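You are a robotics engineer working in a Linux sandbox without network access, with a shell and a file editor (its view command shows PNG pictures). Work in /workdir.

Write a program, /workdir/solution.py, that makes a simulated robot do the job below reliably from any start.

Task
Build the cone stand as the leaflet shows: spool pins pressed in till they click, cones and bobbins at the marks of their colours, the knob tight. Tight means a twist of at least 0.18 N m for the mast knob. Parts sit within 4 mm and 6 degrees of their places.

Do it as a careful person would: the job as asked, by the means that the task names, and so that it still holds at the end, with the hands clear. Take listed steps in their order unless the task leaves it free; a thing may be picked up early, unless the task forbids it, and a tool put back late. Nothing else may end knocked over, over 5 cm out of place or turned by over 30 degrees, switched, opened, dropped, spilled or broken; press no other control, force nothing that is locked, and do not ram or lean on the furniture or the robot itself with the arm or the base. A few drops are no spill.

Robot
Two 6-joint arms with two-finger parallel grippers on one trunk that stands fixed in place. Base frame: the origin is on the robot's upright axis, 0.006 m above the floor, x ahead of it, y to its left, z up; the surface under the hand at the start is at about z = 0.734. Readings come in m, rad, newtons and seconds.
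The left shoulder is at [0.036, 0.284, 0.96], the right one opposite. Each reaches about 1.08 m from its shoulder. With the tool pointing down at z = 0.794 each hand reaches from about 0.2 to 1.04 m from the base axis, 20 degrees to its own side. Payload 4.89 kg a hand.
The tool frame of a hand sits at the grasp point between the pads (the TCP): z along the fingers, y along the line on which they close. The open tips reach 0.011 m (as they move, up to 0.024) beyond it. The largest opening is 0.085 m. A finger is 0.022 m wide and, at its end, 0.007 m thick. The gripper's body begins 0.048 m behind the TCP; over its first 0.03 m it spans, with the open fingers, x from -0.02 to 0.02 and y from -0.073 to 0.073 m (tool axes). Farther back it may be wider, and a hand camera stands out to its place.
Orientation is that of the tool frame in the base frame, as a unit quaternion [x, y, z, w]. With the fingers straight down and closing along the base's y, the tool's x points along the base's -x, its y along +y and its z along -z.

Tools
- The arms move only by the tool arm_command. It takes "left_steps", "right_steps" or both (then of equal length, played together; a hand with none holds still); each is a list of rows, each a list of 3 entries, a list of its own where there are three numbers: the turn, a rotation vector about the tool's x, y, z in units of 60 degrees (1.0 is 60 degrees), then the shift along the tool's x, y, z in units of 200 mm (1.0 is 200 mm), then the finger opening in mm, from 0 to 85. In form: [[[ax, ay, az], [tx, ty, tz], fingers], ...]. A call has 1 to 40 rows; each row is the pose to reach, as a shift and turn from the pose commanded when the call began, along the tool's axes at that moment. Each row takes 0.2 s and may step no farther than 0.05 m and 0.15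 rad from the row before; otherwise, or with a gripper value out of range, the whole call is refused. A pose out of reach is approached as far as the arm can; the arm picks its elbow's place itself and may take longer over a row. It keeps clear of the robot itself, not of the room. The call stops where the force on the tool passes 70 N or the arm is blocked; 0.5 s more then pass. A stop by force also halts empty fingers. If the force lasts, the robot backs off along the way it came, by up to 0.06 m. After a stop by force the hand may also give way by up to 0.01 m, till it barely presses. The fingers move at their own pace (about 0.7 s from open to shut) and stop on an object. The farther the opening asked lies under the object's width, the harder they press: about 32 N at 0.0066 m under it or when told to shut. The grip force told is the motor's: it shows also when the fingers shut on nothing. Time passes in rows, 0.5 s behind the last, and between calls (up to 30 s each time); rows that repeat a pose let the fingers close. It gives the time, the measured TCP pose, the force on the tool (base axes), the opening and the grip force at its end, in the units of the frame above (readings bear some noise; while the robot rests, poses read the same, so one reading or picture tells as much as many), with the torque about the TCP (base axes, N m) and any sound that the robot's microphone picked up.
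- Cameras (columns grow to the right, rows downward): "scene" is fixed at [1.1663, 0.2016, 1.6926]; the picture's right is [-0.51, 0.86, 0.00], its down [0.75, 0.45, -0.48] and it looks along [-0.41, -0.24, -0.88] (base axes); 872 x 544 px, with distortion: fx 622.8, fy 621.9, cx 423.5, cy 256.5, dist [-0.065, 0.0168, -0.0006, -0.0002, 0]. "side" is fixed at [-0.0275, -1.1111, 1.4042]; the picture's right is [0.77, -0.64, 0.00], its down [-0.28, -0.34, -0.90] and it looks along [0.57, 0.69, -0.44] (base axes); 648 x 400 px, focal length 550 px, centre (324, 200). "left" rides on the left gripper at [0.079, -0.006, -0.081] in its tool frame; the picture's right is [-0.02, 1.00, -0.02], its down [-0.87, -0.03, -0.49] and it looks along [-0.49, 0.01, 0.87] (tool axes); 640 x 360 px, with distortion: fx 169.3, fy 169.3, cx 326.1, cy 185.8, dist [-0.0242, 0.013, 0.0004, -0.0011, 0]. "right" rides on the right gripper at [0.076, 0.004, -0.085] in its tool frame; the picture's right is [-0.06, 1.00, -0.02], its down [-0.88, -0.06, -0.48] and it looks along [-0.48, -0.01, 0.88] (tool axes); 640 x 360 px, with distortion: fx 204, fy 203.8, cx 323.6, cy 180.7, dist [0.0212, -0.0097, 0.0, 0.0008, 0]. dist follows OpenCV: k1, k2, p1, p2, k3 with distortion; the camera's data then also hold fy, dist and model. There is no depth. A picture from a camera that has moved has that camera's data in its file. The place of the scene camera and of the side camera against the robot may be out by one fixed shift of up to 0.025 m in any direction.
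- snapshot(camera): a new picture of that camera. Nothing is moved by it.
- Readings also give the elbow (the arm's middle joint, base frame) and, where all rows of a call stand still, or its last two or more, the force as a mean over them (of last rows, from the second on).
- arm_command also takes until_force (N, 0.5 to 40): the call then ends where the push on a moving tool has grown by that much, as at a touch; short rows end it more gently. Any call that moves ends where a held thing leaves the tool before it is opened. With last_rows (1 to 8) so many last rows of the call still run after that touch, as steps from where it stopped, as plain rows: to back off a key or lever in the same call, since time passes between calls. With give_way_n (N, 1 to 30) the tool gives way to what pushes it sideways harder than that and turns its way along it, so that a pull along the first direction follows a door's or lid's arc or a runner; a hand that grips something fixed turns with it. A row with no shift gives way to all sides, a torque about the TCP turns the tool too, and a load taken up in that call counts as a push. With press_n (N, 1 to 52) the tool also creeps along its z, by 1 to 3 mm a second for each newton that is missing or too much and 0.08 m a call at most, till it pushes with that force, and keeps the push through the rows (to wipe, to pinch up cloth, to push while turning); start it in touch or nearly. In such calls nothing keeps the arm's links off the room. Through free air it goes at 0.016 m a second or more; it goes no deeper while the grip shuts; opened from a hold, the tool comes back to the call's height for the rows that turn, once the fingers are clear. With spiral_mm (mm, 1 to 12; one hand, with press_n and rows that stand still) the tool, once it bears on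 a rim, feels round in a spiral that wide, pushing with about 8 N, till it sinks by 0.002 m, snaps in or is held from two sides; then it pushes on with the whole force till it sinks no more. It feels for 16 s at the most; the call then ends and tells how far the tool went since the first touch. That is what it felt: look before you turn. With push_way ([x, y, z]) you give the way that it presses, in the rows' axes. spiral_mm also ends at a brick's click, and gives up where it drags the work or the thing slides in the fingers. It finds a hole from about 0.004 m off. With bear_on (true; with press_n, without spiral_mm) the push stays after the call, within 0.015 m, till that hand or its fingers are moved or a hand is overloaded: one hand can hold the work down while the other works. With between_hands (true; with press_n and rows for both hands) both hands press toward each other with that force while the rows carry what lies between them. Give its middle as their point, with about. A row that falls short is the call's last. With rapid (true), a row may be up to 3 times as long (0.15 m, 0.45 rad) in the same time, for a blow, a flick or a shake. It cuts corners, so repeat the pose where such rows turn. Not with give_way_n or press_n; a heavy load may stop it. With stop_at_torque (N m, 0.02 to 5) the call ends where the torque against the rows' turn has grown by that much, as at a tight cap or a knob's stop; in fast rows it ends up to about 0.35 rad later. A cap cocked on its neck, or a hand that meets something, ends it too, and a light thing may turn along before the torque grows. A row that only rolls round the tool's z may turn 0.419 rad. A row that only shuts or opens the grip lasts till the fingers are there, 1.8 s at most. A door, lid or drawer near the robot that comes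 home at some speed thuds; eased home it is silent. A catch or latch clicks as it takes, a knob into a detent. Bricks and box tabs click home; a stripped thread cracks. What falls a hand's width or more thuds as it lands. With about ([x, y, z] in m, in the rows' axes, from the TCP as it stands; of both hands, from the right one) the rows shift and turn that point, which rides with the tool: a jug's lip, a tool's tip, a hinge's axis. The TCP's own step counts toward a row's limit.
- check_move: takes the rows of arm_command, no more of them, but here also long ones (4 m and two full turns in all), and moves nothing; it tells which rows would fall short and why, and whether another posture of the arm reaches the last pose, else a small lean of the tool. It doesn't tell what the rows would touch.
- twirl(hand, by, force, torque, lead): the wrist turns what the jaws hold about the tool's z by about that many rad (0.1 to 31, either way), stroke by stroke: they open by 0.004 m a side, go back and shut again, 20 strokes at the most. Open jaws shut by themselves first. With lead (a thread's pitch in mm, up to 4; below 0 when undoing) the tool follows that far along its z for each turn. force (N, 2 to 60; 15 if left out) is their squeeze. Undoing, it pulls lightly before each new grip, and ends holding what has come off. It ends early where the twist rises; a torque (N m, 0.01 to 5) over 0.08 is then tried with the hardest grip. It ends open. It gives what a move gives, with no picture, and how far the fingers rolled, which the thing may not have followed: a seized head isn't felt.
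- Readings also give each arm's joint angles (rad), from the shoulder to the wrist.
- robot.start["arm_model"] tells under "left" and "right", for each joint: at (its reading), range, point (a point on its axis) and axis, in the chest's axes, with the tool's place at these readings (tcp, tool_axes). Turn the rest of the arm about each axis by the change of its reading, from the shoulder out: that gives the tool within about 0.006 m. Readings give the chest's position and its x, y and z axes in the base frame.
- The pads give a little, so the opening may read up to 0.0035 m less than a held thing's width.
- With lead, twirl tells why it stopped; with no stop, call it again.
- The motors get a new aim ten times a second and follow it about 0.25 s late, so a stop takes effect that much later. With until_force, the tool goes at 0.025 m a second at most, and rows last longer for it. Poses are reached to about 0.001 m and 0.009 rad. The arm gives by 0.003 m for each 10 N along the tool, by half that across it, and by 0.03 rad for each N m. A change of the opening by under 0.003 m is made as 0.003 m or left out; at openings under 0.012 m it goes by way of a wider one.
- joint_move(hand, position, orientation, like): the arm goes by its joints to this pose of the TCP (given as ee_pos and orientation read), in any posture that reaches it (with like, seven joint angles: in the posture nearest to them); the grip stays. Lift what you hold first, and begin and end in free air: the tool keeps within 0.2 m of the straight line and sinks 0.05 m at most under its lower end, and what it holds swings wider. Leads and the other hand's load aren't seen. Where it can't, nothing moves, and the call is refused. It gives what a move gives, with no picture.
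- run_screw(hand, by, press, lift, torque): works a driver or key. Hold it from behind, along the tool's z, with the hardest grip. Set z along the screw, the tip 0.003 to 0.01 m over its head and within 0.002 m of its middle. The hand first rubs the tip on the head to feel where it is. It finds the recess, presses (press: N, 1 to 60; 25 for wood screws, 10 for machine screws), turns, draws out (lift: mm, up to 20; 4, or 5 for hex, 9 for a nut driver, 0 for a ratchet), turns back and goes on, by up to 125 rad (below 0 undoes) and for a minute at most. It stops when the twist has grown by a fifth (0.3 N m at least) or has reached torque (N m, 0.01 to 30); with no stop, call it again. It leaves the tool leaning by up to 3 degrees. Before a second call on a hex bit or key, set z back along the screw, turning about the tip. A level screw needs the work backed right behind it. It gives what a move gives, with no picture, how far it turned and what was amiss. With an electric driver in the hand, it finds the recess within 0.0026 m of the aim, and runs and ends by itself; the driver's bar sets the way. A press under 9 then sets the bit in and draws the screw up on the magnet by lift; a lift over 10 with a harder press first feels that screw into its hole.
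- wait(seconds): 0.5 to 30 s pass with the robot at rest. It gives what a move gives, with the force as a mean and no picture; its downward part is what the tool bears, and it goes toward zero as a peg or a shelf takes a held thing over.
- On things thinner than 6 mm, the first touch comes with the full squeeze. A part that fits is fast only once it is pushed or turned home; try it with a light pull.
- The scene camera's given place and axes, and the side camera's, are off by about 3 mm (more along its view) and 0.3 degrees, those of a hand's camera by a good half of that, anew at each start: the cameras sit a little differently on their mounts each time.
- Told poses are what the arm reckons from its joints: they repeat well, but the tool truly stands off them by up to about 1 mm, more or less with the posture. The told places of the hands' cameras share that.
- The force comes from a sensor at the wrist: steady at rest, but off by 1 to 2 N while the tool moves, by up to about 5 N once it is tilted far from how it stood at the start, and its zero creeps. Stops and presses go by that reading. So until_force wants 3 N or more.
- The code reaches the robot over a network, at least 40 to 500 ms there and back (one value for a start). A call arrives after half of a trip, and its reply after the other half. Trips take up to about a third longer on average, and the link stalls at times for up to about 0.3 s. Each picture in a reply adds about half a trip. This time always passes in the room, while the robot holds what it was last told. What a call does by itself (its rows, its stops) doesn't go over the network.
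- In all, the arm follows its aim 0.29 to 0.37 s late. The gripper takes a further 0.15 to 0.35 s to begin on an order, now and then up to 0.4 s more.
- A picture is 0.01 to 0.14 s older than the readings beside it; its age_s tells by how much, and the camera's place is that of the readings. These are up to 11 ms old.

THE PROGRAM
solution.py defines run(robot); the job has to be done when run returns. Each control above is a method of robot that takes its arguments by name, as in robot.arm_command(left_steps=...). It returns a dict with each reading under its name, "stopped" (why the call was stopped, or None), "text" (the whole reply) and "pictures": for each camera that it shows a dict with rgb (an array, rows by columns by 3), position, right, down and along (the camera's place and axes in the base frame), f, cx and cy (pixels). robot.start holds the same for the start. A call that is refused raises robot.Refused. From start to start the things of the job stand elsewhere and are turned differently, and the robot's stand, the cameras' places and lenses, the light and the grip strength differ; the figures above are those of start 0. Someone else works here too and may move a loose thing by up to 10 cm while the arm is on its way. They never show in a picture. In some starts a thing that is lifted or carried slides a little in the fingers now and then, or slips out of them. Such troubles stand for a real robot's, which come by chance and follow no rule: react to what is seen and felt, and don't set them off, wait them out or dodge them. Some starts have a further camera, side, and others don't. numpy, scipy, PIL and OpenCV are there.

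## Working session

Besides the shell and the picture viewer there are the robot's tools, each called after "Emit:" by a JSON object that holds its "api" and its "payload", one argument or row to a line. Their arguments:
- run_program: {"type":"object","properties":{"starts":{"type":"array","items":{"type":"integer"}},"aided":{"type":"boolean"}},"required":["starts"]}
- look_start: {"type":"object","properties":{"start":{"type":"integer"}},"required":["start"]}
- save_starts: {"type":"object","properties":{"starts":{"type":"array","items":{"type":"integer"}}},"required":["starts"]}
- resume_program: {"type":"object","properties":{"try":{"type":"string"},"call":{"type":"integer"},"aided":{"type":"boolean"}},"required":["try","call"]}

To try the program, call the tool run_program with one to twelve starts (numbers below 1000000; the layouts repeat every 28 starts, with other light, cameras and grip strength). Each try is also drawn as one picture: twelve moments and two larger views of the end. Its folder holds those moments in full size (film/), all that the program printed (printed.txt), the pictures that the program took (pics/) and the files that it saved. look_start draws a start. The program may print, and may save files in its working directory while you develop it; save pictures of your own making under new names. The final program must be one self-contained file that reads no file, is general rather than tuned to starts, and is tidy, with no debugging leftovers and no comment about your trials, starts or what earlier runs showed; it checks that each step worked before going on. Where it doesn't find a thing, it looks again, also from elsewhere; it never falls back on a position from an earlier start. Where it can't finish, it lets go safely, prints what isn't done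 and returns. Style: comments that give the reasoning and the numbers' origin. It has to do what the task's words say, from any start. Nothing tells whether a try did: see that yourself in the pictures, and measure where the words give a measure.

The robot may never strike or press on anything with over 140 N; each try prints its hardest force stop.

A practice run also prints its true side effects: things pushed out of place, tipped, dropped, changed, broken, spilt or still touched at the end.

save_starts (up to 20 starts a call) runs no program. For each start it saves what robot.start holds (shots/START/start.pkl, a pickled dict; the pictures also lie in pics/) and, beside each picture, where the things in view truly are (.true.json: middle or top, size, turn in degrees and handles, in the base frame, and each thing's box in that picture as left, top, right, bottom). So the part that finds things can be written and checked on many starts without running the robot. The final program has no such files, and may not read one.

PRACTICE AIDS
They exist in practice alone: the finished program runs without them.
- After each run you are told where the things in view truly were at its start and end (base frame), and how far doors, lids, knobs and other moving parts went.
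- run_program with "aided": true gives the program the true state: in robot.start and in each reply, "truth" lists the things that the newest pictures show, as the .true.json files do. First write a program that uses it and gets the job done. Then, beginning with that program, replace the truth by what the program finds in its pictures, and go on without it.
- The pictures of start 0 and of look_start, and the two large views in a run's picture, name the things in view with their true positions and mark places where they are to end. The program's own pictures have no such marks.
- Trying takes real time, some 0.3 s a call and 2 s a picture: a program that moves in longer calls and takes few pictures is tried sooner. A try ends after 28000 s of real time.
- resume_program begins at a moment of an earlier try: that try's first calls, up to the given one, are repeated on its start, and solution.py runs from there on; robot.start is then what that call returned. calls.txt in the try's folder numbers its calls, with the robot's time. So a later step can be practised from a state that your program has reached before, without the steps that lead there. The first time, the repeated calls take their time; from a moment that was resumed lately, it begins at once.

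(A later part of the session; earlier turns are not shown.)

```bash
            across = tool_axes(waiting)[:, 1]
            waiting = shifted(waiting, 22 * across * np.sign(across @ (arm.shoulder - waiting[:3])))
        self.travel(arm, waiting)
        view = self.glance(arm)
        self.check_grip(arm, view)
        self.insist_on_known()
        if seat.base and seat.base.parent:
            self.follow_lean(seat.base, view)
        arm.settle(aim(seat.depth + 9), part.local[:3, 3])
        self.thread_in(arm, seat)
        if seat.base and part.kind == "pin":
            self.press_pin(arm, seat)
        arm.held = None
        part.attach(seat.base, seat.frame(max(self.gap(arm, part, seat), 0) * (part.kind == "knob")) @ spin)
        arm.fingers(arm.grip.opening)
        arm.go(arm.drawn_in(raised(arm.pose, self.hover_over(part))[None])[0])
        if seat.base:
            self.confirm(seat, part, self.glance(arm))

    def follow_lean(self, post, view):
        """A pin or the mast has a little play in its hole."""
        seen = self.scene.sight(post, [view], (0.2, 0.2, 0.2, 0.01, 0.015, 0.015))
        if seen.merit > FOUND and seen.share > 0.4:
            post.frame = seen.frame

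    @staticmethod
    def gap(arm, part, seat):
        return part.frame[2, 3] - seat.frame()[2, 3]

    def thread_in(self, arm, seat):
        """Lowers the held part into its seat by feel; where it stops short, it tries again a little aside."""
        part, dodge = arm.held, np.zeros(3)
        # A sunflower pattern: each try is about 1 mm from the earlier ones, out to 3 mm.
        pattern = [0.75 * np.sqrt(k) * circle(1, 0, count=360)[137 * k % 360] for k in range(1, 17)]
        for _ in range(22):
            free = arm.force
            arm.feel(seat.frame(-4)[:3, 3] + dodge - part.frame[:3, 3], 5)
            gap = self.gap(arm, part, seat)
            if gap < seat.threaded:
                return
            # A chamfer or a round tip pushes the part towards the middle; a flat rim tells nothing.
            push = (arm.force - free) * (1, 1, 0)
            if norm(push) > 1.2 and norm(dodge) < 4:
                dodge = dodge + 0.6 * unit(push)
            elif pattern:
                dodge = pattern.pop(0)
            else:
                break
            arm.slide(2.5 * UP)
            arm.slide((seat.frame(gap)[:3, 3] + dodge - part.frame[:3, 3]) * (1, 1, 0))
        arm.slide((seat.depth + HOVER - gap) * UP)
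        raise Setback(f"the {part} stops {gap:.0f} mm short of its seat")

    def press_pin(self, arm, seat):
        clicked = "snap" in str(arm.reading.get("heard"))
        for force in (16, 28):
            if not clicked:
                arm.feel(-(max(self.gap(arm, arm.held, seat), 0) + 0.4 * force + 2) * UP, force)
                clicked = "snap" in str(arm.reading.get("heard"))
        seat.clicked = clicked

    def confirm(self, seat, part, view):
        """Checks in a picture that a part is down in its seat."""
        seen = self.scene.sight(part, [view], (0.5, 0.5, 3, 0.01, 0.01, 0.01))
        seat.part = part
        if part.kind in ("pin", "mast"):
            self.follow_lean(part, view)

    # ------------------------------------------------------------ the leaflet's steps

    def fill(self, seats):
        self.seats += seats
        setbacks, move = 0, None
        while not all(seat.part for seat in seats):
            try:
                self.find_lost()
                if not (move and move.arm.held):
                    move = self.choose([seat for seat in seats if not seat.part])
                    self.pick(move)
                self.place(move.arm, move.seat)
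            except Setback as setback:
                print("Setback:", setback)
                setbacks += 1
                if setbacks > 3 + len(seats):
                    raise

    def seats_for(self, kind):
        scene, scale = self.scene, self.scene.scale
        placed = {kind: [seat.part for seat in self.seats if seat.kind == kind] for kind in ("pin", "mast")}
        if kind == "bobbin":
            return [Seat(kind, scene.foot, (*at, PLATE_TOP), scale, colour) for at, colour in zip(PEGS, self.marks[kind])]
        if kind == "pin":
            return [Seat(kind, scene.foot, (*at, PLATE_TOP), scale) for at in BOSSES]
        if kind == "holder":
            return [Seat(kind, pin, (0, 0, BOSS_TOP - PLATE_TOP), scale) for pin in placed["pin"]]
        if kind == "cone":
            return [Seat(kind, pin, (0, 0, BOSS_TOP + 4 - PLATE_TOP), scale, colour)
                    for pin, colour in zip(placed["pin"], self.marks[kind])]
        if kind == "mast":
            return [Seat(kind, scene.foot, (*SOCKET, PLATE_TOP), scale)]
        return [Seat(kind, placed["mast"][0], (0, 0, MAST_SHOULDER + 12 * (kind == "knob")), scale)]

    def build(self):
        self.survey()
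        places = np.array([part.middle[:2] for part in self.loose()])
        self.ground = np.array([places.min(0), places.max(0)])
        for kind in ENTRIES:
            self.fill(self.seats_for(kind))
        self.travel(self.arms[0], self.arms[0].rest)


def run(robot):
    Builder(robot).build()
E
sed -i 's/^        self.lost = True$/        self.lost, self.alarms = True, 0/' dev/src/e_scene.py
cat > dev/wrap.py <<'E'


# ======== development wrapper (not part of the final program)
import pickle, time, os, traceback, resource
np.set_printoptions(precision=2, suppress=True, linewidth=200)
_LOG = None; _N = [0]; _REC = []; _T = [0.0]; _TRUTH = [[]]
def _log(*a):
    if _LOG: print('[%d %.0fs]' % (_N[0], _T[0]), *a, file=_LOG, flush=True)
class _Robot:
    def __init__(s, r): s.r = r; s.start = r.start; s.Refused = r.Refused
    def __getattr__(s, name):
        def call(**kw):
            _N[0] += 1; o = getattr(s.r, name)(**kw); _T[0] = o.get('time_s', _T[0]); _TRUTH[0] = o.get('truth') or _TRUTH[0]
            _REC.append((_N[0], name, kw, {**o, 'pictures': {c: {k: v for k, v in p.items() if k != 'rgb'} for c, p in o['pictures'].items()}}))
            opt = {k: v for k, v in kw.items() if 'steps' not in k}
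            if name != 'snapshot' and (opt or o['stopped'] or o.get('heard')):
                sd = 'left' if 'left_steps' in kw else 'right'
                _log('  cmd', opt, (o['stopped'] or '-')[-110:][:45], o.get('heard') or '', 'z', o[sd + '_ee_pos'][2], 'F', o[sd + '_force'], 'Tz', o[sd + '_torque'][2], 'w', o[sd + '_gripper_width'])
            return o
        return call
_NAMES = dict(foot='foot', bar='bar', pin='pin', holder='holder', cone='thread cone', mast='mast', bobbin='bobbin', knob='knob')
def _terr(t, pose=None):
    m = apply(t.frame if pose is None else pose, t.shape.height / 2 * UP)
    d = [(m - 1e3 * np.array(u['centre']), u['tilt']) for u in _TRUTH[0] if _NAMES.get(t.kind, '?') in u['name']]
    if not d: return ''
    e, tl = min(d, key=lambda e: norm(e[0])); return 'ERR %s tilt %s' % (e.round(1), tl)
def _hook(cls, name, after=None, before=None):
    f = getattr(cls, name)
    def g(*a, **k):
        c = before(*a, **k) if before else None
        r = f(*a, **k)
        if after: after(r, c, *a, **k)
        return r
    setattr(cls, name, g)
_fit = fit; _FITS = []
def fit(*a, **k):
    m = _fit(*a, **k); _FITS.append(m); del _FITS[:-6]; return m
_SEEN = []
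def _ms(m): return '%s s%.2f sh%.2f' % (m.values, m.score, m.share)
_hook(Scene, 'sight', lambda r, c, s, t, *a, **k: _SEEN.append((t, r, None if t.local is None else r.frame[:3, 3] - t.frame[:3, 3])))
def _clear(*a, **k): _SEEN.clear()
_hook(Scene, 'refresh', lambda r, c, s, v: _log('  refresh', *['%s %d/%d/%.1f' % (t.kind[:3], 100 * x.merit, 100 * x.share, norm(d)) for t, x, d in _SEEN if x.share > .2], 'foot', _terr(s.foot), *['MISSED %s' % t for t in r]), _clear)
def _all(r, c, s, *a, **k): _log('things', *['%s %s;' % (t, 'LOST' if t.lost else _terr(t)[4:] or t.frame[:3, 3].round()) for t in s.things if c is None or t in c], 'cpu %.0f' % time.process_time())
_hook(Scene, 'find_lost', _all, lambda s, *a, **k: [t for t in s.things if t.lost])
def _cal(r, c, s, arms, v):
    _log('CAL table %.1f scale %.4f' % (s.table, s.scale), *[(a.camera_error[:3, 3], 1e3 * Rotation.from_matrix(a.camera_error[:3, :3]).as_rotvec(), a.pad_error[:3, 3]) for a in arms]); _all(r, None, s)
_hook(Scene, 'calibrate', _cal)
def _state(b):
    T = b.scene.things; ix = lambda t: T.index(t) if t in T else None
    return dict(scene={k: v for k, v in vars(b.scene).items() if k not in ('things', 'foot')}, b={k: v for k, v in vars(b).items() if k not in ('arms', 'scene', 'seats')},
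        things=[{**vars(t), 'parent': ix(t.parent), 'shape': shapes_of(t.kind, b.scene.scale).index(t.shape)} for t in T],
        seats=[{**vars(s), 'base': ix(s.base), 'part': ix(s.part)} for s in b.seats],
        arms=[dict(pad_error=a.pad_error, camera_error=a.camera_error, opening=a.opening, reading={**a.reading, 'pictures': {}}) for a in b.arms])
def _restore(b, d):
    vars(b.scene).update(d['scene']); vars(b).update(d['b']); T = b.scene.things = [Thing.__new__(Thing) for _ in d['things']]; b.scene.foot = T[0]; g = lambda i: None if i is None else T[i]
    for t, e in zip(T, d['things']): vars(t).update(e, parent=g(e['parent']), shape=shapes_of(e['kind'], b.scene.scale)[e['shape']])
    b.seats = [Seat.__new__(Seat) for _ in d['seats']]
    for s, e in zip(b.seats, d['seats']): vars(s).update(e, base=g(e['base']), part=g(e['part']))
    for a, e in zip(b.arms, d['arms']): vars(a).update(e)
_STATES = {}
def _keep(b, *a, **k): _STATES[_N[0]] = copy.deepcopy(_state(b))
_hook(Builder, 'choose', lambda m, c, b, s: _log('MOVE %s %s cost %.1f yaw %.0f lean %.0f grip %s -> %s %s cpu %.0f' % (m.arm.side, m.part, m.cost, m.pose[3] / DEG, m.pose[4] / DEG, m.grip.frame[:3, 3].round(), m.seat.base, m.seat.frame()[:3, 3].round(), time.process_time())), _keep)
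_hook(Builder, 'pick', lambda r, c, b, m: _log('  picked w %.1f of %.1f merit %.2f' % (m.arm.width, m.grip.width, _SEEN[-1][1].merit), _terr(m.part, _SEEN[-1][1].frame)))
_hook(Builder, 'check_grip', lambda r, c, b, a, v: _log('  grip', *map(_ms, _FITS[-2:]), _terr(a.held)))
_hook(Arm, 'settle', lambda r, c, a, p, q: _log('  settle n', _N[0] - c, (apply(a.frame, q) - apply(tool_frame(p), q)).round(2)) if _N[0] - c > 2 else 0, lambda *a: _N[0])
_hook(Builder, 'thread_in', lambda r, c, b, a, s: _log('  THREAD %s calls %d gap %.1f' % (s.kind, _N[0] - c, a.held.frame[2, 3] - s.frame()[2, 3])), lambda *a: _N[0])
_hook(Builder, 'confirm', lambda r, c, b, s, p, v: _log('  confirm', p, *['m%.2f sh%.2f %s t%.1f' % (x.merit, x.share, d, tilt(x.frame) / DEG) for t, x, d in _SEEN], _terr(p)), _clear)
_init = Setback.__init__
Setback.__init__ = lambda s, *a: (_init(s, *a), _log('SETBACK', *a))[0]
_run = run
def run(robot):
    global _LOG
    _LOG = open('log.txt', 'w'); t0 = time.time(); _log(os.getcwd(), os.cpu_count(), os.path.exists('/workdir/dev'))
    try: _run(_Robot(robot))
    except Exception: print(traceback.format_exc()[-900:]); _log(traceback.format_exc())
    finally:
        _log('END cpu %.0f real %.0f rss %d' % (time.process_time(), time.time() - t0, resource.getrusage(0).ru_maxrss / 1e3))
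        pickle.dump(dict(start=robot.start, rec=_REC, states=_STATES), open('rec.pkl', 'wb'))
E
cat > dev/build.sh <<'E'
#!/bin/bash
# build.sh [final | extra files...]
cd /workdir
if [ "$1" = final ]; then cat dev/src/*.py > solution.py; else cat dev/src/*.py dev/wrap.py "$@" > solution.py; fi
python -c "import solution" && wc -l solution.py
E
chmod +x dev/build.sh; dev/build.sh
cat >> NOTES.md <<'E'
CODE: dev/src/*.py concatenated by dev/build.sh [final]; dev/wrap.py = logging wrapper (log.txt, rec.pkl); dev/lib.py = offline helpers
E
cat > /tmp/t9.py <<'E'
exec(open('/workdir/dev/lib.py').read())
class R: pass
for s in (39,52):
    V,T=old(s);r=R();r.start=pickle.load(open(f'shots/{s%28}/start.pkl','rb'));B=Builder(r);t0=time.time();B.scene.discover(V);print(s,round(time.time()-t0),[str(t) for t in B.scene.things if t.lost],max(terr(t,T) for t in B.scene.known() if t.kind!='pin'))
    S=B.scene;B.marks={"bobbin": S.colours_of_marks(V, PEGS, 12.4, ("pink", "purple")),"cone": S.colours_of_marks(V, DOTS, 3, ("red", "yellow", "green", "blue"))};print(B.marks)
    pl=np.array([p.middle[:2] for p in B.loose()]);B.ground=np.array([pl.min(0),pl.max(0)])
    for kind in ENTRIES:
        seats=B.seats_for(kind);B.seats+=seats
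        while not all(x.part for x in seats):
            t0=time.time();m=B.choose([x for x in seats if not x.part]);t1=time.time();rt=route(Relief(S),m.arm,raised(m.pose,60))
            print('%s %s c%.1f y%.0f l%.0f %s t%.1f/%.1f n%d'%(m.arm.side[0],m.part,m.cost,m.pose[3]/DEG,m.pose[4]/DEG,m.seat.base or m.seat.offset[:2],t1-t0,time.time()-t1,len(rt)),end=' | ')
            m.part.attach(m.seat.base,m.seat.frame());m.seat.part=m.part
        print()
E
python /tmp/t9.py
```

```text
1691 solution.py
39 39 [] 2.758437061032574
{'bobbin': ['pink', 'purple'], 'cone': ['red', 'yellow', 'green', 'blue']}
r purple bobbin c0.0 y15 l0 foot t0.4/0.1 n22 | r pink bobbin c0.0 y-15 l0 foot t0.2/0.1 n12 | 
r pin c0.1 y105 l-6 foot t1.8/0.1 n23 | r pin c0.1 y105 l-6 foot t1.2/0.1 n23 | r pin c0.1 y-75 l6 foot t0.8/0.1 n19 | r pin c0.5 y-90 l18 foot t0.4/0.1 n21 | 
r holder c0.0 y-30 l0 pin t1.5/0.1 n18 | r holder c0.0 y-15 l0 pin t1.0/0.1 n14 | r holder c0.0 y-15 l-0 pin t0.7/0.1 n12 | r holder c0.9 y-181 l-18 pin t0.3/0.1 n34 | 
r red cone c0.6 y-135 l-18 pin t1.8/0.1 n27 | r yellow cone c0.1 y30 l0 pin t1.3/0.1 n19 | r green cone c0.1 y30 l0 pin t0.8/0.1 n24 | r blue cone c0.3 y-106 l-12 pin t0.4/0.1 n25 | 
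r mast c0.1 y8 l6 foot t0.5/0.1 n14 | Traceback (most recent call last):
  File "/tmp/t9.py", line 10, in <module>
    t0=time.time();m=B.choose([x for x in seats if not x.part]);t1=time.time();rt=route(Relief(S),m.arm,raised(m.pose,60))
                     ~~~~~~~~^^^^^^^^^^^^^^^^^^^^^^^^^^^^^^^^^^
  File "/workdir/dev/src/g_job.py", line 189, in choose
    return self.clearing_move([part.middle for part in pickups] + [seat.frame()[:3, 3] for seat in seats])
           ~~~~~~~~~~~~~~~~~~^^^^^^^^^^^^^^^^^^^^^^^^^^^^^^^^^^^^^^^^^^^^^^^^^^^^^^^^^^^^^^^^^^^^^^^^^^^^^
  File "/workdir/dev/src/g_job.py", line 203, in clearing_move
    raise Setback("no hand can get at the next part or its place")
Setback: no hand can get at the next part or its place
```

```bash
cd /workdir && ls -la . dev dev/src && cat dev/build.sh && cat dev/src/a_head.py dev/src/b_shapes.py
```

```text
.:
total 120
drwxr-xr-x  8 agent agent  4096 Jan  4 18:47 .
drwxr-xr-x 22 root  root   4096 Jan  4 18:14 ..
drwxr-xr-x  3 agent agent  4096 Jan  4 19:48 dev
drwxr-xr-x  2 agent agent  4096 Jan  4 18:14 pics
drwxr-xr-x 11 agent agent  4096 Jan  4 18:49 runs
drwxr-xr-x 30 agent agent  4096 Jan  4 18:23 shots
-rw-r--r--  1 agent agent 85538 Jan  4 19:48 solution.py
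drwxr-xr-x  3 agent agent  4096 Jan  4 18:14 start0
drwxr-xr-x  2 agent agent  4096 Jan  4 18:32 v

dev:
total 80
drwxr-xr-x 3 agent agent 4096 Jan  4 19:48 .
drwxr-xr-x 8 agent agent 4096 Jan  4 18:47 ..
-rw-r--r-- 1 agent agent 1738 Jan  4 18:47 base.py
-rwxr-xr-x 1 agent agent  224 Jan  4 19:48 build.sh
-rw-r--r-- 1 agent agent 5601 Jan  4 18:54 collect1.py
-rw-r--r-- 1 agent agent 1368 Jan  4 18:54 feas.py
-rw-r--r-- 1 agent agent 2661 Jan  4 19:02 handm.py
-rw-r--r-- 1 agent agent  353 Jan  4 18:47 kin.py
-rw-r--r-- 1 agent agent 2347 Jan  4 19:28 lib.py
-rw-r--r-- 1 agent agent  697 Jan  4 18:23 m1.py
-rw-r--r-- 1 agent agent  850 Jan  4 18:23 m2.py
-rw-r--r-- 1 agent agent 5744 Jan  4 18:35 meas.py
-rw-r--r-- 1 agent agent 2783 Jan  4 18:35 meas2.py
-rw-r--r-- 1 agent agent  921 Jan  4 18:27 mont.py
drwxr-xr-x 2 agent agent 4096 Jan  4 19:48 src
-rw-r--r-- 1 agent agent 2444 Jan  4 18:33 vis.py
-rw-r--r-- 1 agent agent 5966 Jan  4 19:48 wrap.py

dev/src:
total 100
drwxr-xr-x 2 agent agent  4096 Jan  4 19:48 .
drwxr-xr-x 3 agent agent  4096 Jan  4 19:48 ..
-rw-r--r-- 1 agent agent  2115 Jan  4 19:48 a_head.py
-rw-r--r-- 1 agent agent  9546 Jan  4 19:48 b_shapes.py
-rw-r--r-- 1 agent agent 15874 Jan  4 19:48 c_vision.py
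-rw-r--r-- 1 agent agent 12374 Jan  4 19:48 d_body.py
-rw-r--r-- 1 agent agent 11740 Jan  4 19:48 e_scene.py
-rw-r--r-- 1 agent agent  8472 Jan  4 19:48 f_plan.py
-rw-r--r-- 1 agent agent 19451 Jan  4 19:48 g_job.py
#!/bin/bash
# build.sh [final | extra files...]
cd /workdir
if [ "$1" = final ]; then cat dev/src/*.py > solution.py; else cat dev/src/*.py dev/wrap.py "$@" > solution.py; fi
python -c "import solution" && wc -l solution.py
"""Builds the cone stand in the leaflet's order.

Bobbins, spool pins, cone holders, cones, mast, guide bar, knob.

Every thing has a small model of convex solids and edges. The models are matched
to the hand cameras' pictures to find the things, to see how a part sits in the
fingers and to check its seat, and they make the height map in which grips and
paths are planned. Lengths are in mm, angles in rad and forces in N; frames are
4 x 4 matrices.
"""
import copy
import itertools
from collections import namedtuple
from functools import cached_property, lru_cache

import cv2
import numpy as np
from numpy.linalg import inv, norm
from scipy import fft, ndimage
from scipy.optimize import linear_sum_assignment
from scipy.spatial import ConvexHull
from scipy.spatial.transform import Rotation

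UP = np.array([0.0, 0.0, 1.0])
DEG = np.pi / 180


class Setback(Exception):
    """A step did not work out; after a new look it may be tried again."""


# ---------------------------------------------------------------- frames

def frame(at=(0, 0, 0), turn=(0, 0, 0)):
    """The frame at a point, turned by a rotation vector."""
    result = np.eye(4)
    result[:3, :3] = cv2.Rodrigues(np.array(turn, float))[0]
    result[:3, 3] = at
    return result


def zoom(scale):
    return np.diag([scale, scale, scale, 1.0])


def apply(pose, points):
    return np.asarray(points, float) @ pose[:3, :3].T + pose[:3, 3]


def unit(vectors):
    return vectors / (norm(vectors, axis=-1, keepdims=True) + 1e-12)


def wrap(angle, period=2 * np.pi):
    return (angle + period / 2) % period - period / 2


def heading(pose):
    return np.arctan2(pose[1, 0], pose[0, 0])


def tilt(pose):
    return np.arccos(np.clip(pose[2, 2], -1, 1))


def circle(radius, z, at=(0, 0), count=24):
    angle = np.arange(count) * 2 * np.pi / count
    return np.c_[at[0] + radius * np.cos(angle), at[1] + radius * np.sin(angle), np.full(count, z)]


def oblong(half_x, half_y, z, at=(0, 0)):
    return np.array([(at[0] + i * half_x, at[1] + j * half_y, z)
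                     for i, j in ((1, 1), (-1, 1), (-1, -1), (1, -1))], float)


# ---------------------------------------------------------------- models

class Solid:
    """A convex body, as corners and as bounding planes (normal, offset)."""

    def __init__(self, corners, planes=None):
        self.corners = np.asarray(corners, float)
        self.planes = np.unique(ConvexHull(self.corners).equations.round(5), axis=0) if planes is None else planes
        self.middle = (self.corners.min(0) + self.corners.max(0)) / 2
        self.radius = norm(self.corners - self.middle, axis=1).max()

    def moved(self, pose):
        return Solid(apply(pose, self.corners), self.planes @ inv(pose))


def hidden(points, eye, solids, grow):
    """Which points have one of the solids, grown by a margin, between them and the eye."""
    result = np.zeros(len(points), bool)
    rays = eye - points
    along = unit(rays)
    for solid in solids:
        offset = eye - solid.middle
        near = np.flatnonzero(offset @ offset - (along @ offset) ** 2 < (solid.radius + 2 * abs(grow)) ** 2)
        if len(near):
            normals = solid.planes[:, :3].T
            rate = rays[near] @ normals + 1e-9
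            crossing = (grow - points[near] @ normals - solid.planes[:, 3]) / rate
            enters = np.where(rate < 0, crossing, 0).max(1)
            leaves = np.where(rate > 0, crossing, 1).min(1)
            result[near] |= enters < leaves
    return result


class Shape:
    """A thing's solids, its edges (rows of point and tangent) and its spots (point, tone, paint)."""

    def __init__(self, scale=1.0, spacing=3.0):
        self.scale, self.spacing = scale, spacing
        self.solids, self.drums = [], []
        self.lines = np.zeros((0, 6))
        self.spots = np.zeros((0, 5))

    def stroke(self, start, end):
        count = max(2, int(norm(end - start) / self.spacing))
        share = np.linspace(0, 1, count + 2)[1:-1, None]
        return np.c_[(start + share * (end - start)) * self.scale, np.tile(unit(end - start), (count, 1))]

    def line(self, start, end):
        self.lines = np.vstack([self.lines, self.stroke(np.array(start, float), np.array(end, float))])
        return self

    def loop(self, corners):
        for start, end in zip(corners, np.roll(corners, 1, axis=0)):
            self.line(start, end)
        return self

    def ring(self, radius, z, at=(0, 0)):
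        count = max(10, int(2 * np.pi * radius / self.spacing))
        tangents = np.cross(UP, circle(1, 0, count=count))
        self.lines = np.vstack([self.lines, np.c_[circle(radius, z, at, count) * self.scale, tangents]])
        return self

    def body(self, *corners):
        self.solids.append(Solid(np.vstack(corners) * self.scale))
        return self

    def drum(self, low, high, at=(0, 0)):
        """A round body between two (radius, z); its outline depends on the viewer."""
        self.drums.append((low, high, np.array(at, float)))
        return self.body(circle(*low, at), circle(*high, at))

    def block(self, half_x, half_y, bottom, top, at=(0, 0)):
        low, high = oblong(half_x, half_y, bottom, at), oblong(half_x, half_y, top, at)
        for start, end in zip(low, high):
            self.line(start, end)
        return self.loop(low).loop(high).body(low, high)

    def mark(self, *points, tone=0.0, paint=0.0):
        """Spots that are light (tone over 0) or dark, or that bear the thing's colour (paint over 0) or don't."""
        points = np.vstack(points) * self.scale
        self.spots = np.vstack([self.spots, np.c_[points, np.tile((tone, paint), (len(points), 1)) / len(points)]])
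        return self

    def edges(self, eye):
        """The edges that the shape itself does not hide from an eye given in its own frame."""
        found = [self.lines]
        for (r0, z0), (r1, z1), at in self.drums:
            away = eye / self.scale - (*at, z0)
            facing = (r0 + (r1 - r0) / (z1 - z0) * away[2]) / (norm(away[:2]) + 1e-9)
            if abs(facing) < 1:
                for angle in np.arctan2(away[1], away[0]) + np.arccos(facing) * np.array([-1, 1]):
                    out = np.array([np.cos(angle), np.sin(angle)])
                    found.append(self.stroke(np.r_[at + r0 * out, z0], np.r_[at + r1 * out, z1]))
        found = np.vstack(found)
        return found[~hidden(found[:, :3], eye, self.solids, -0.15)]

    @cached_property
    def corners(self):
        return np.vstack([solid.corners for solid in self.solids])

    @cached_property
    def surface(self):
        return skin(self.solids, 4)

    @cached_property
    def height(self):
        return self.corners[:, 2].max()

    @cached_property
    def radius(self):
        return norm(self.corners[:, :2], axis=1).max()


# The kit's nominal measures, taken from close-up pictures. All of its parts share one
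# scale, which is measured on the foot. Each origin is the middle of the underside.
PLATE_TOP, BOSS_TOP, SOCKET_TOP = 14, 30, 44
BOSSES = [(78 * k, -2.5) for k in (-1.5, -0.5, 0.5, 1.5)]
DOTS = [(x, -47.5) for x, _ in BOSSES]
PEGS = [(-78, -54.5), (78, -54.5)]
SOCKET = (0, 53.5)
MAST_SHOULDER = 165
RACK_PINS = [(47 + 40 * k - 82, 0, 5) for k in range(4)]
RACK_MAST = (-82, 0, 5)


def foot_shape(scale):
    foot = Shape(scale, 4)
    rounded = [circle(18, z, at[:2], 16) for at in oblong(137, 54.5, 0) for z in (0, PLATE_TOP - 1)]
    foot.body(*rounded).body(oblong(140, 70, 0), oblong(140, 70, PLATE_TOP))
    for side in (-1, 1):
        foot.line((-135, 72.5 * side, 13), (135, 72.5 * side, 13)).line((155 * side, -53, 13), (155 * side, 53, 13))
    for boss, dot in zip(BOSSES, DOTS):
        foot.drum((16, PLATE_TOP), (16, BOSS_TOP), boss).ring(16, PLATE_TOP, boss).ring(16, BOSS_TOP, boss)
        foot.ring(4.3, BOSS_TOP, boss).ring(7, 14.3, dot)
    for peg in PEGS:
        foot.drum((2.5, PLATE_TOP), (2.5, 35), peg).ring(10.8, 14.3, peg).ring(14, 14.3, peg)
    return foot.block(14.3, 10.3, PLATE_TOP, SOCKET_TOP, SOCKET).loop(oblong(9.3, 5.3, SOCKET_TOP, SOCKET))


def bar_shape(scale):
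    # Long straight edges are found all over the room, so the hub and the white eyelets get most of the points.
    bar = Shape(scale, 10).block(135, 7, 0, 12)
    bar.spacing = 2
    bar.block(12.25, 9.75, 0, 12).loop(oblong(6.25, 3.9, 12))
    for x, _ in BOSSES:
        bar.ring(5, 13, (x, 0)).ring(2.4, 13, (x, 0))
        bar.mark(circle(3.5, 13, (x, 0), 6), tone=1).mark((x - 12, 0, 12), (x + 12, 0, 12), tone=-1)
    return bar.line((135, -7, 12), (135, 7, 12)).line((-135, -7, 12), (-135, 7, 12))


def wheel_shape(scale, radius, height):
    wheel = Shape(scale, 2).drum((radius - 0.2, 0), (radius - 0.2, height))
    wheel.ring(radius, 0.5).ring(radius, height).ring(3, height)
    return wheel.mark(circle(radius - 3.5, height), paint=1).mark(circle(radius + 12, height), paint=-0.5)


def pin_shape(scale):
    pin = Shape(scale, 2).drum((3.9, 2), (3.9, 73)).drum((2, 0), (3.9, 2)).drum((3.9, 73), (2, 75))
    return pin.ring(3.4, 1).ring(3.4, 74)


def holder_shape(scale):
    holder = Shape(scale).drum((26, 0), (26, 4)).drum((17.5, 4), (14.8, 32)).drum((14.8, 32), (12, 35))
    holder.ring(26, 4).ring(17.5, 4).ring(12.5, 35).ring(4.4, 35)
    return holder.mark(circle(9, 35), tone=1).mark(circle(1.5, 35, count=6), tone=-1)


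def cone_shape(scale):
    cone = Shape(scale).drum((22, 0), (21, 10)).drum((28.2, 10), (20.7, 88)).drum((14, 88), (13, 100))
    cone.ring(28.2, 10).ring(20.7, 88).ring(13, 100).ring(9.3, 100)
    return cone.mark(circle(22.6, 70), circle(18, 88), paint=1)


def mast_shape(scale):
    mast = Shape(scale, 4).block(9, 5, 0, MAST_SHOULDER)
    mast.spacing = 1.5
    return mast.block(6, 3.75, MAST_SHOULDER, 175.5).drum((2.6, 175.5), (2.6, 190)).ring(2.3, 190)


def rack_shape(scale):
    rack = Shape(scale, 5).block(82.5, 25, 0, 24.5, (22.5, 0)).block(22.5, 25, 0, 4, (-82.5, 0))
    rack.block(14.6, 10.8, 4, 29, RACK_MAST)
    return rack.mark(*[oblong(x, 16, 24.5, (22.5, 0)) for x in (15, 45, 75)], paint=1)


def cradle_shape(scale, upturned):
    plate, ridge = ((10, 14), (0, 10)) if upturned else ((0, 4), (4, 14))
    cradle = Shape(scale, 5).block(90, 25, *plate).block(5, 25, *ridge, (-70, 0)).block(5, 25, *ridge, (70, 0))
    return cradle.mark(*[oblong(x, 16, plate[1]) for x in (15, 45, 84)], paint=1)


def leaflet_shape():
    """An A3 sheet (420 x 297) that leans back by 30 degrees on a strut; its lower part is in view."""
    leaflet = Shape(1, 8).body([(x, y, z) for x, z in ((0, 0), (0, 2), (148, 259), (220, 0)) for y in (-210, 210)])
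    return leaflet.line((0, -210, 2), (0, 210, 2)).line((0, -210, 2), (74, -210, 130.5)).line((0, 210, 2), (74, 210, 130.5))


def carton_shape():
    """The carton is only to be avoided: room for it on any face, round the middle of its colour."""
    carton = Shape().body(circle(90, 0, count=12), circle(90, 140, count=12))
    return carton.mark(*[circle(radius, z, count=8) for radius in (10, 25) for z in (25, 50)], paint=1)


@lru_cache(maxsize=None)
def shapes_of(kind, scale):
    """The shapes in which a kind of thing may show on the table."""
    if kind == "cradle":
        return [cradle_shape(scale, False), cradle_shape(scale, True)]
    makers = {"foot": foot_shape, "bar": bar_shape, "pin": pin_shape, "holder": holder_shape, "cone": cone_shape,
              "mast": mast_shape, "rack": rack_shape,
              "bobbin": lambda s: wheel_shape(s, 10.5, 12), "knob": lambda s: wheel_shape(s, 13.3, 14.5),
              "leaflet": lambda s: leaflet_shape(), "carton": lambda s: carton_shape()}
    return [makers[kind](scale)]
```

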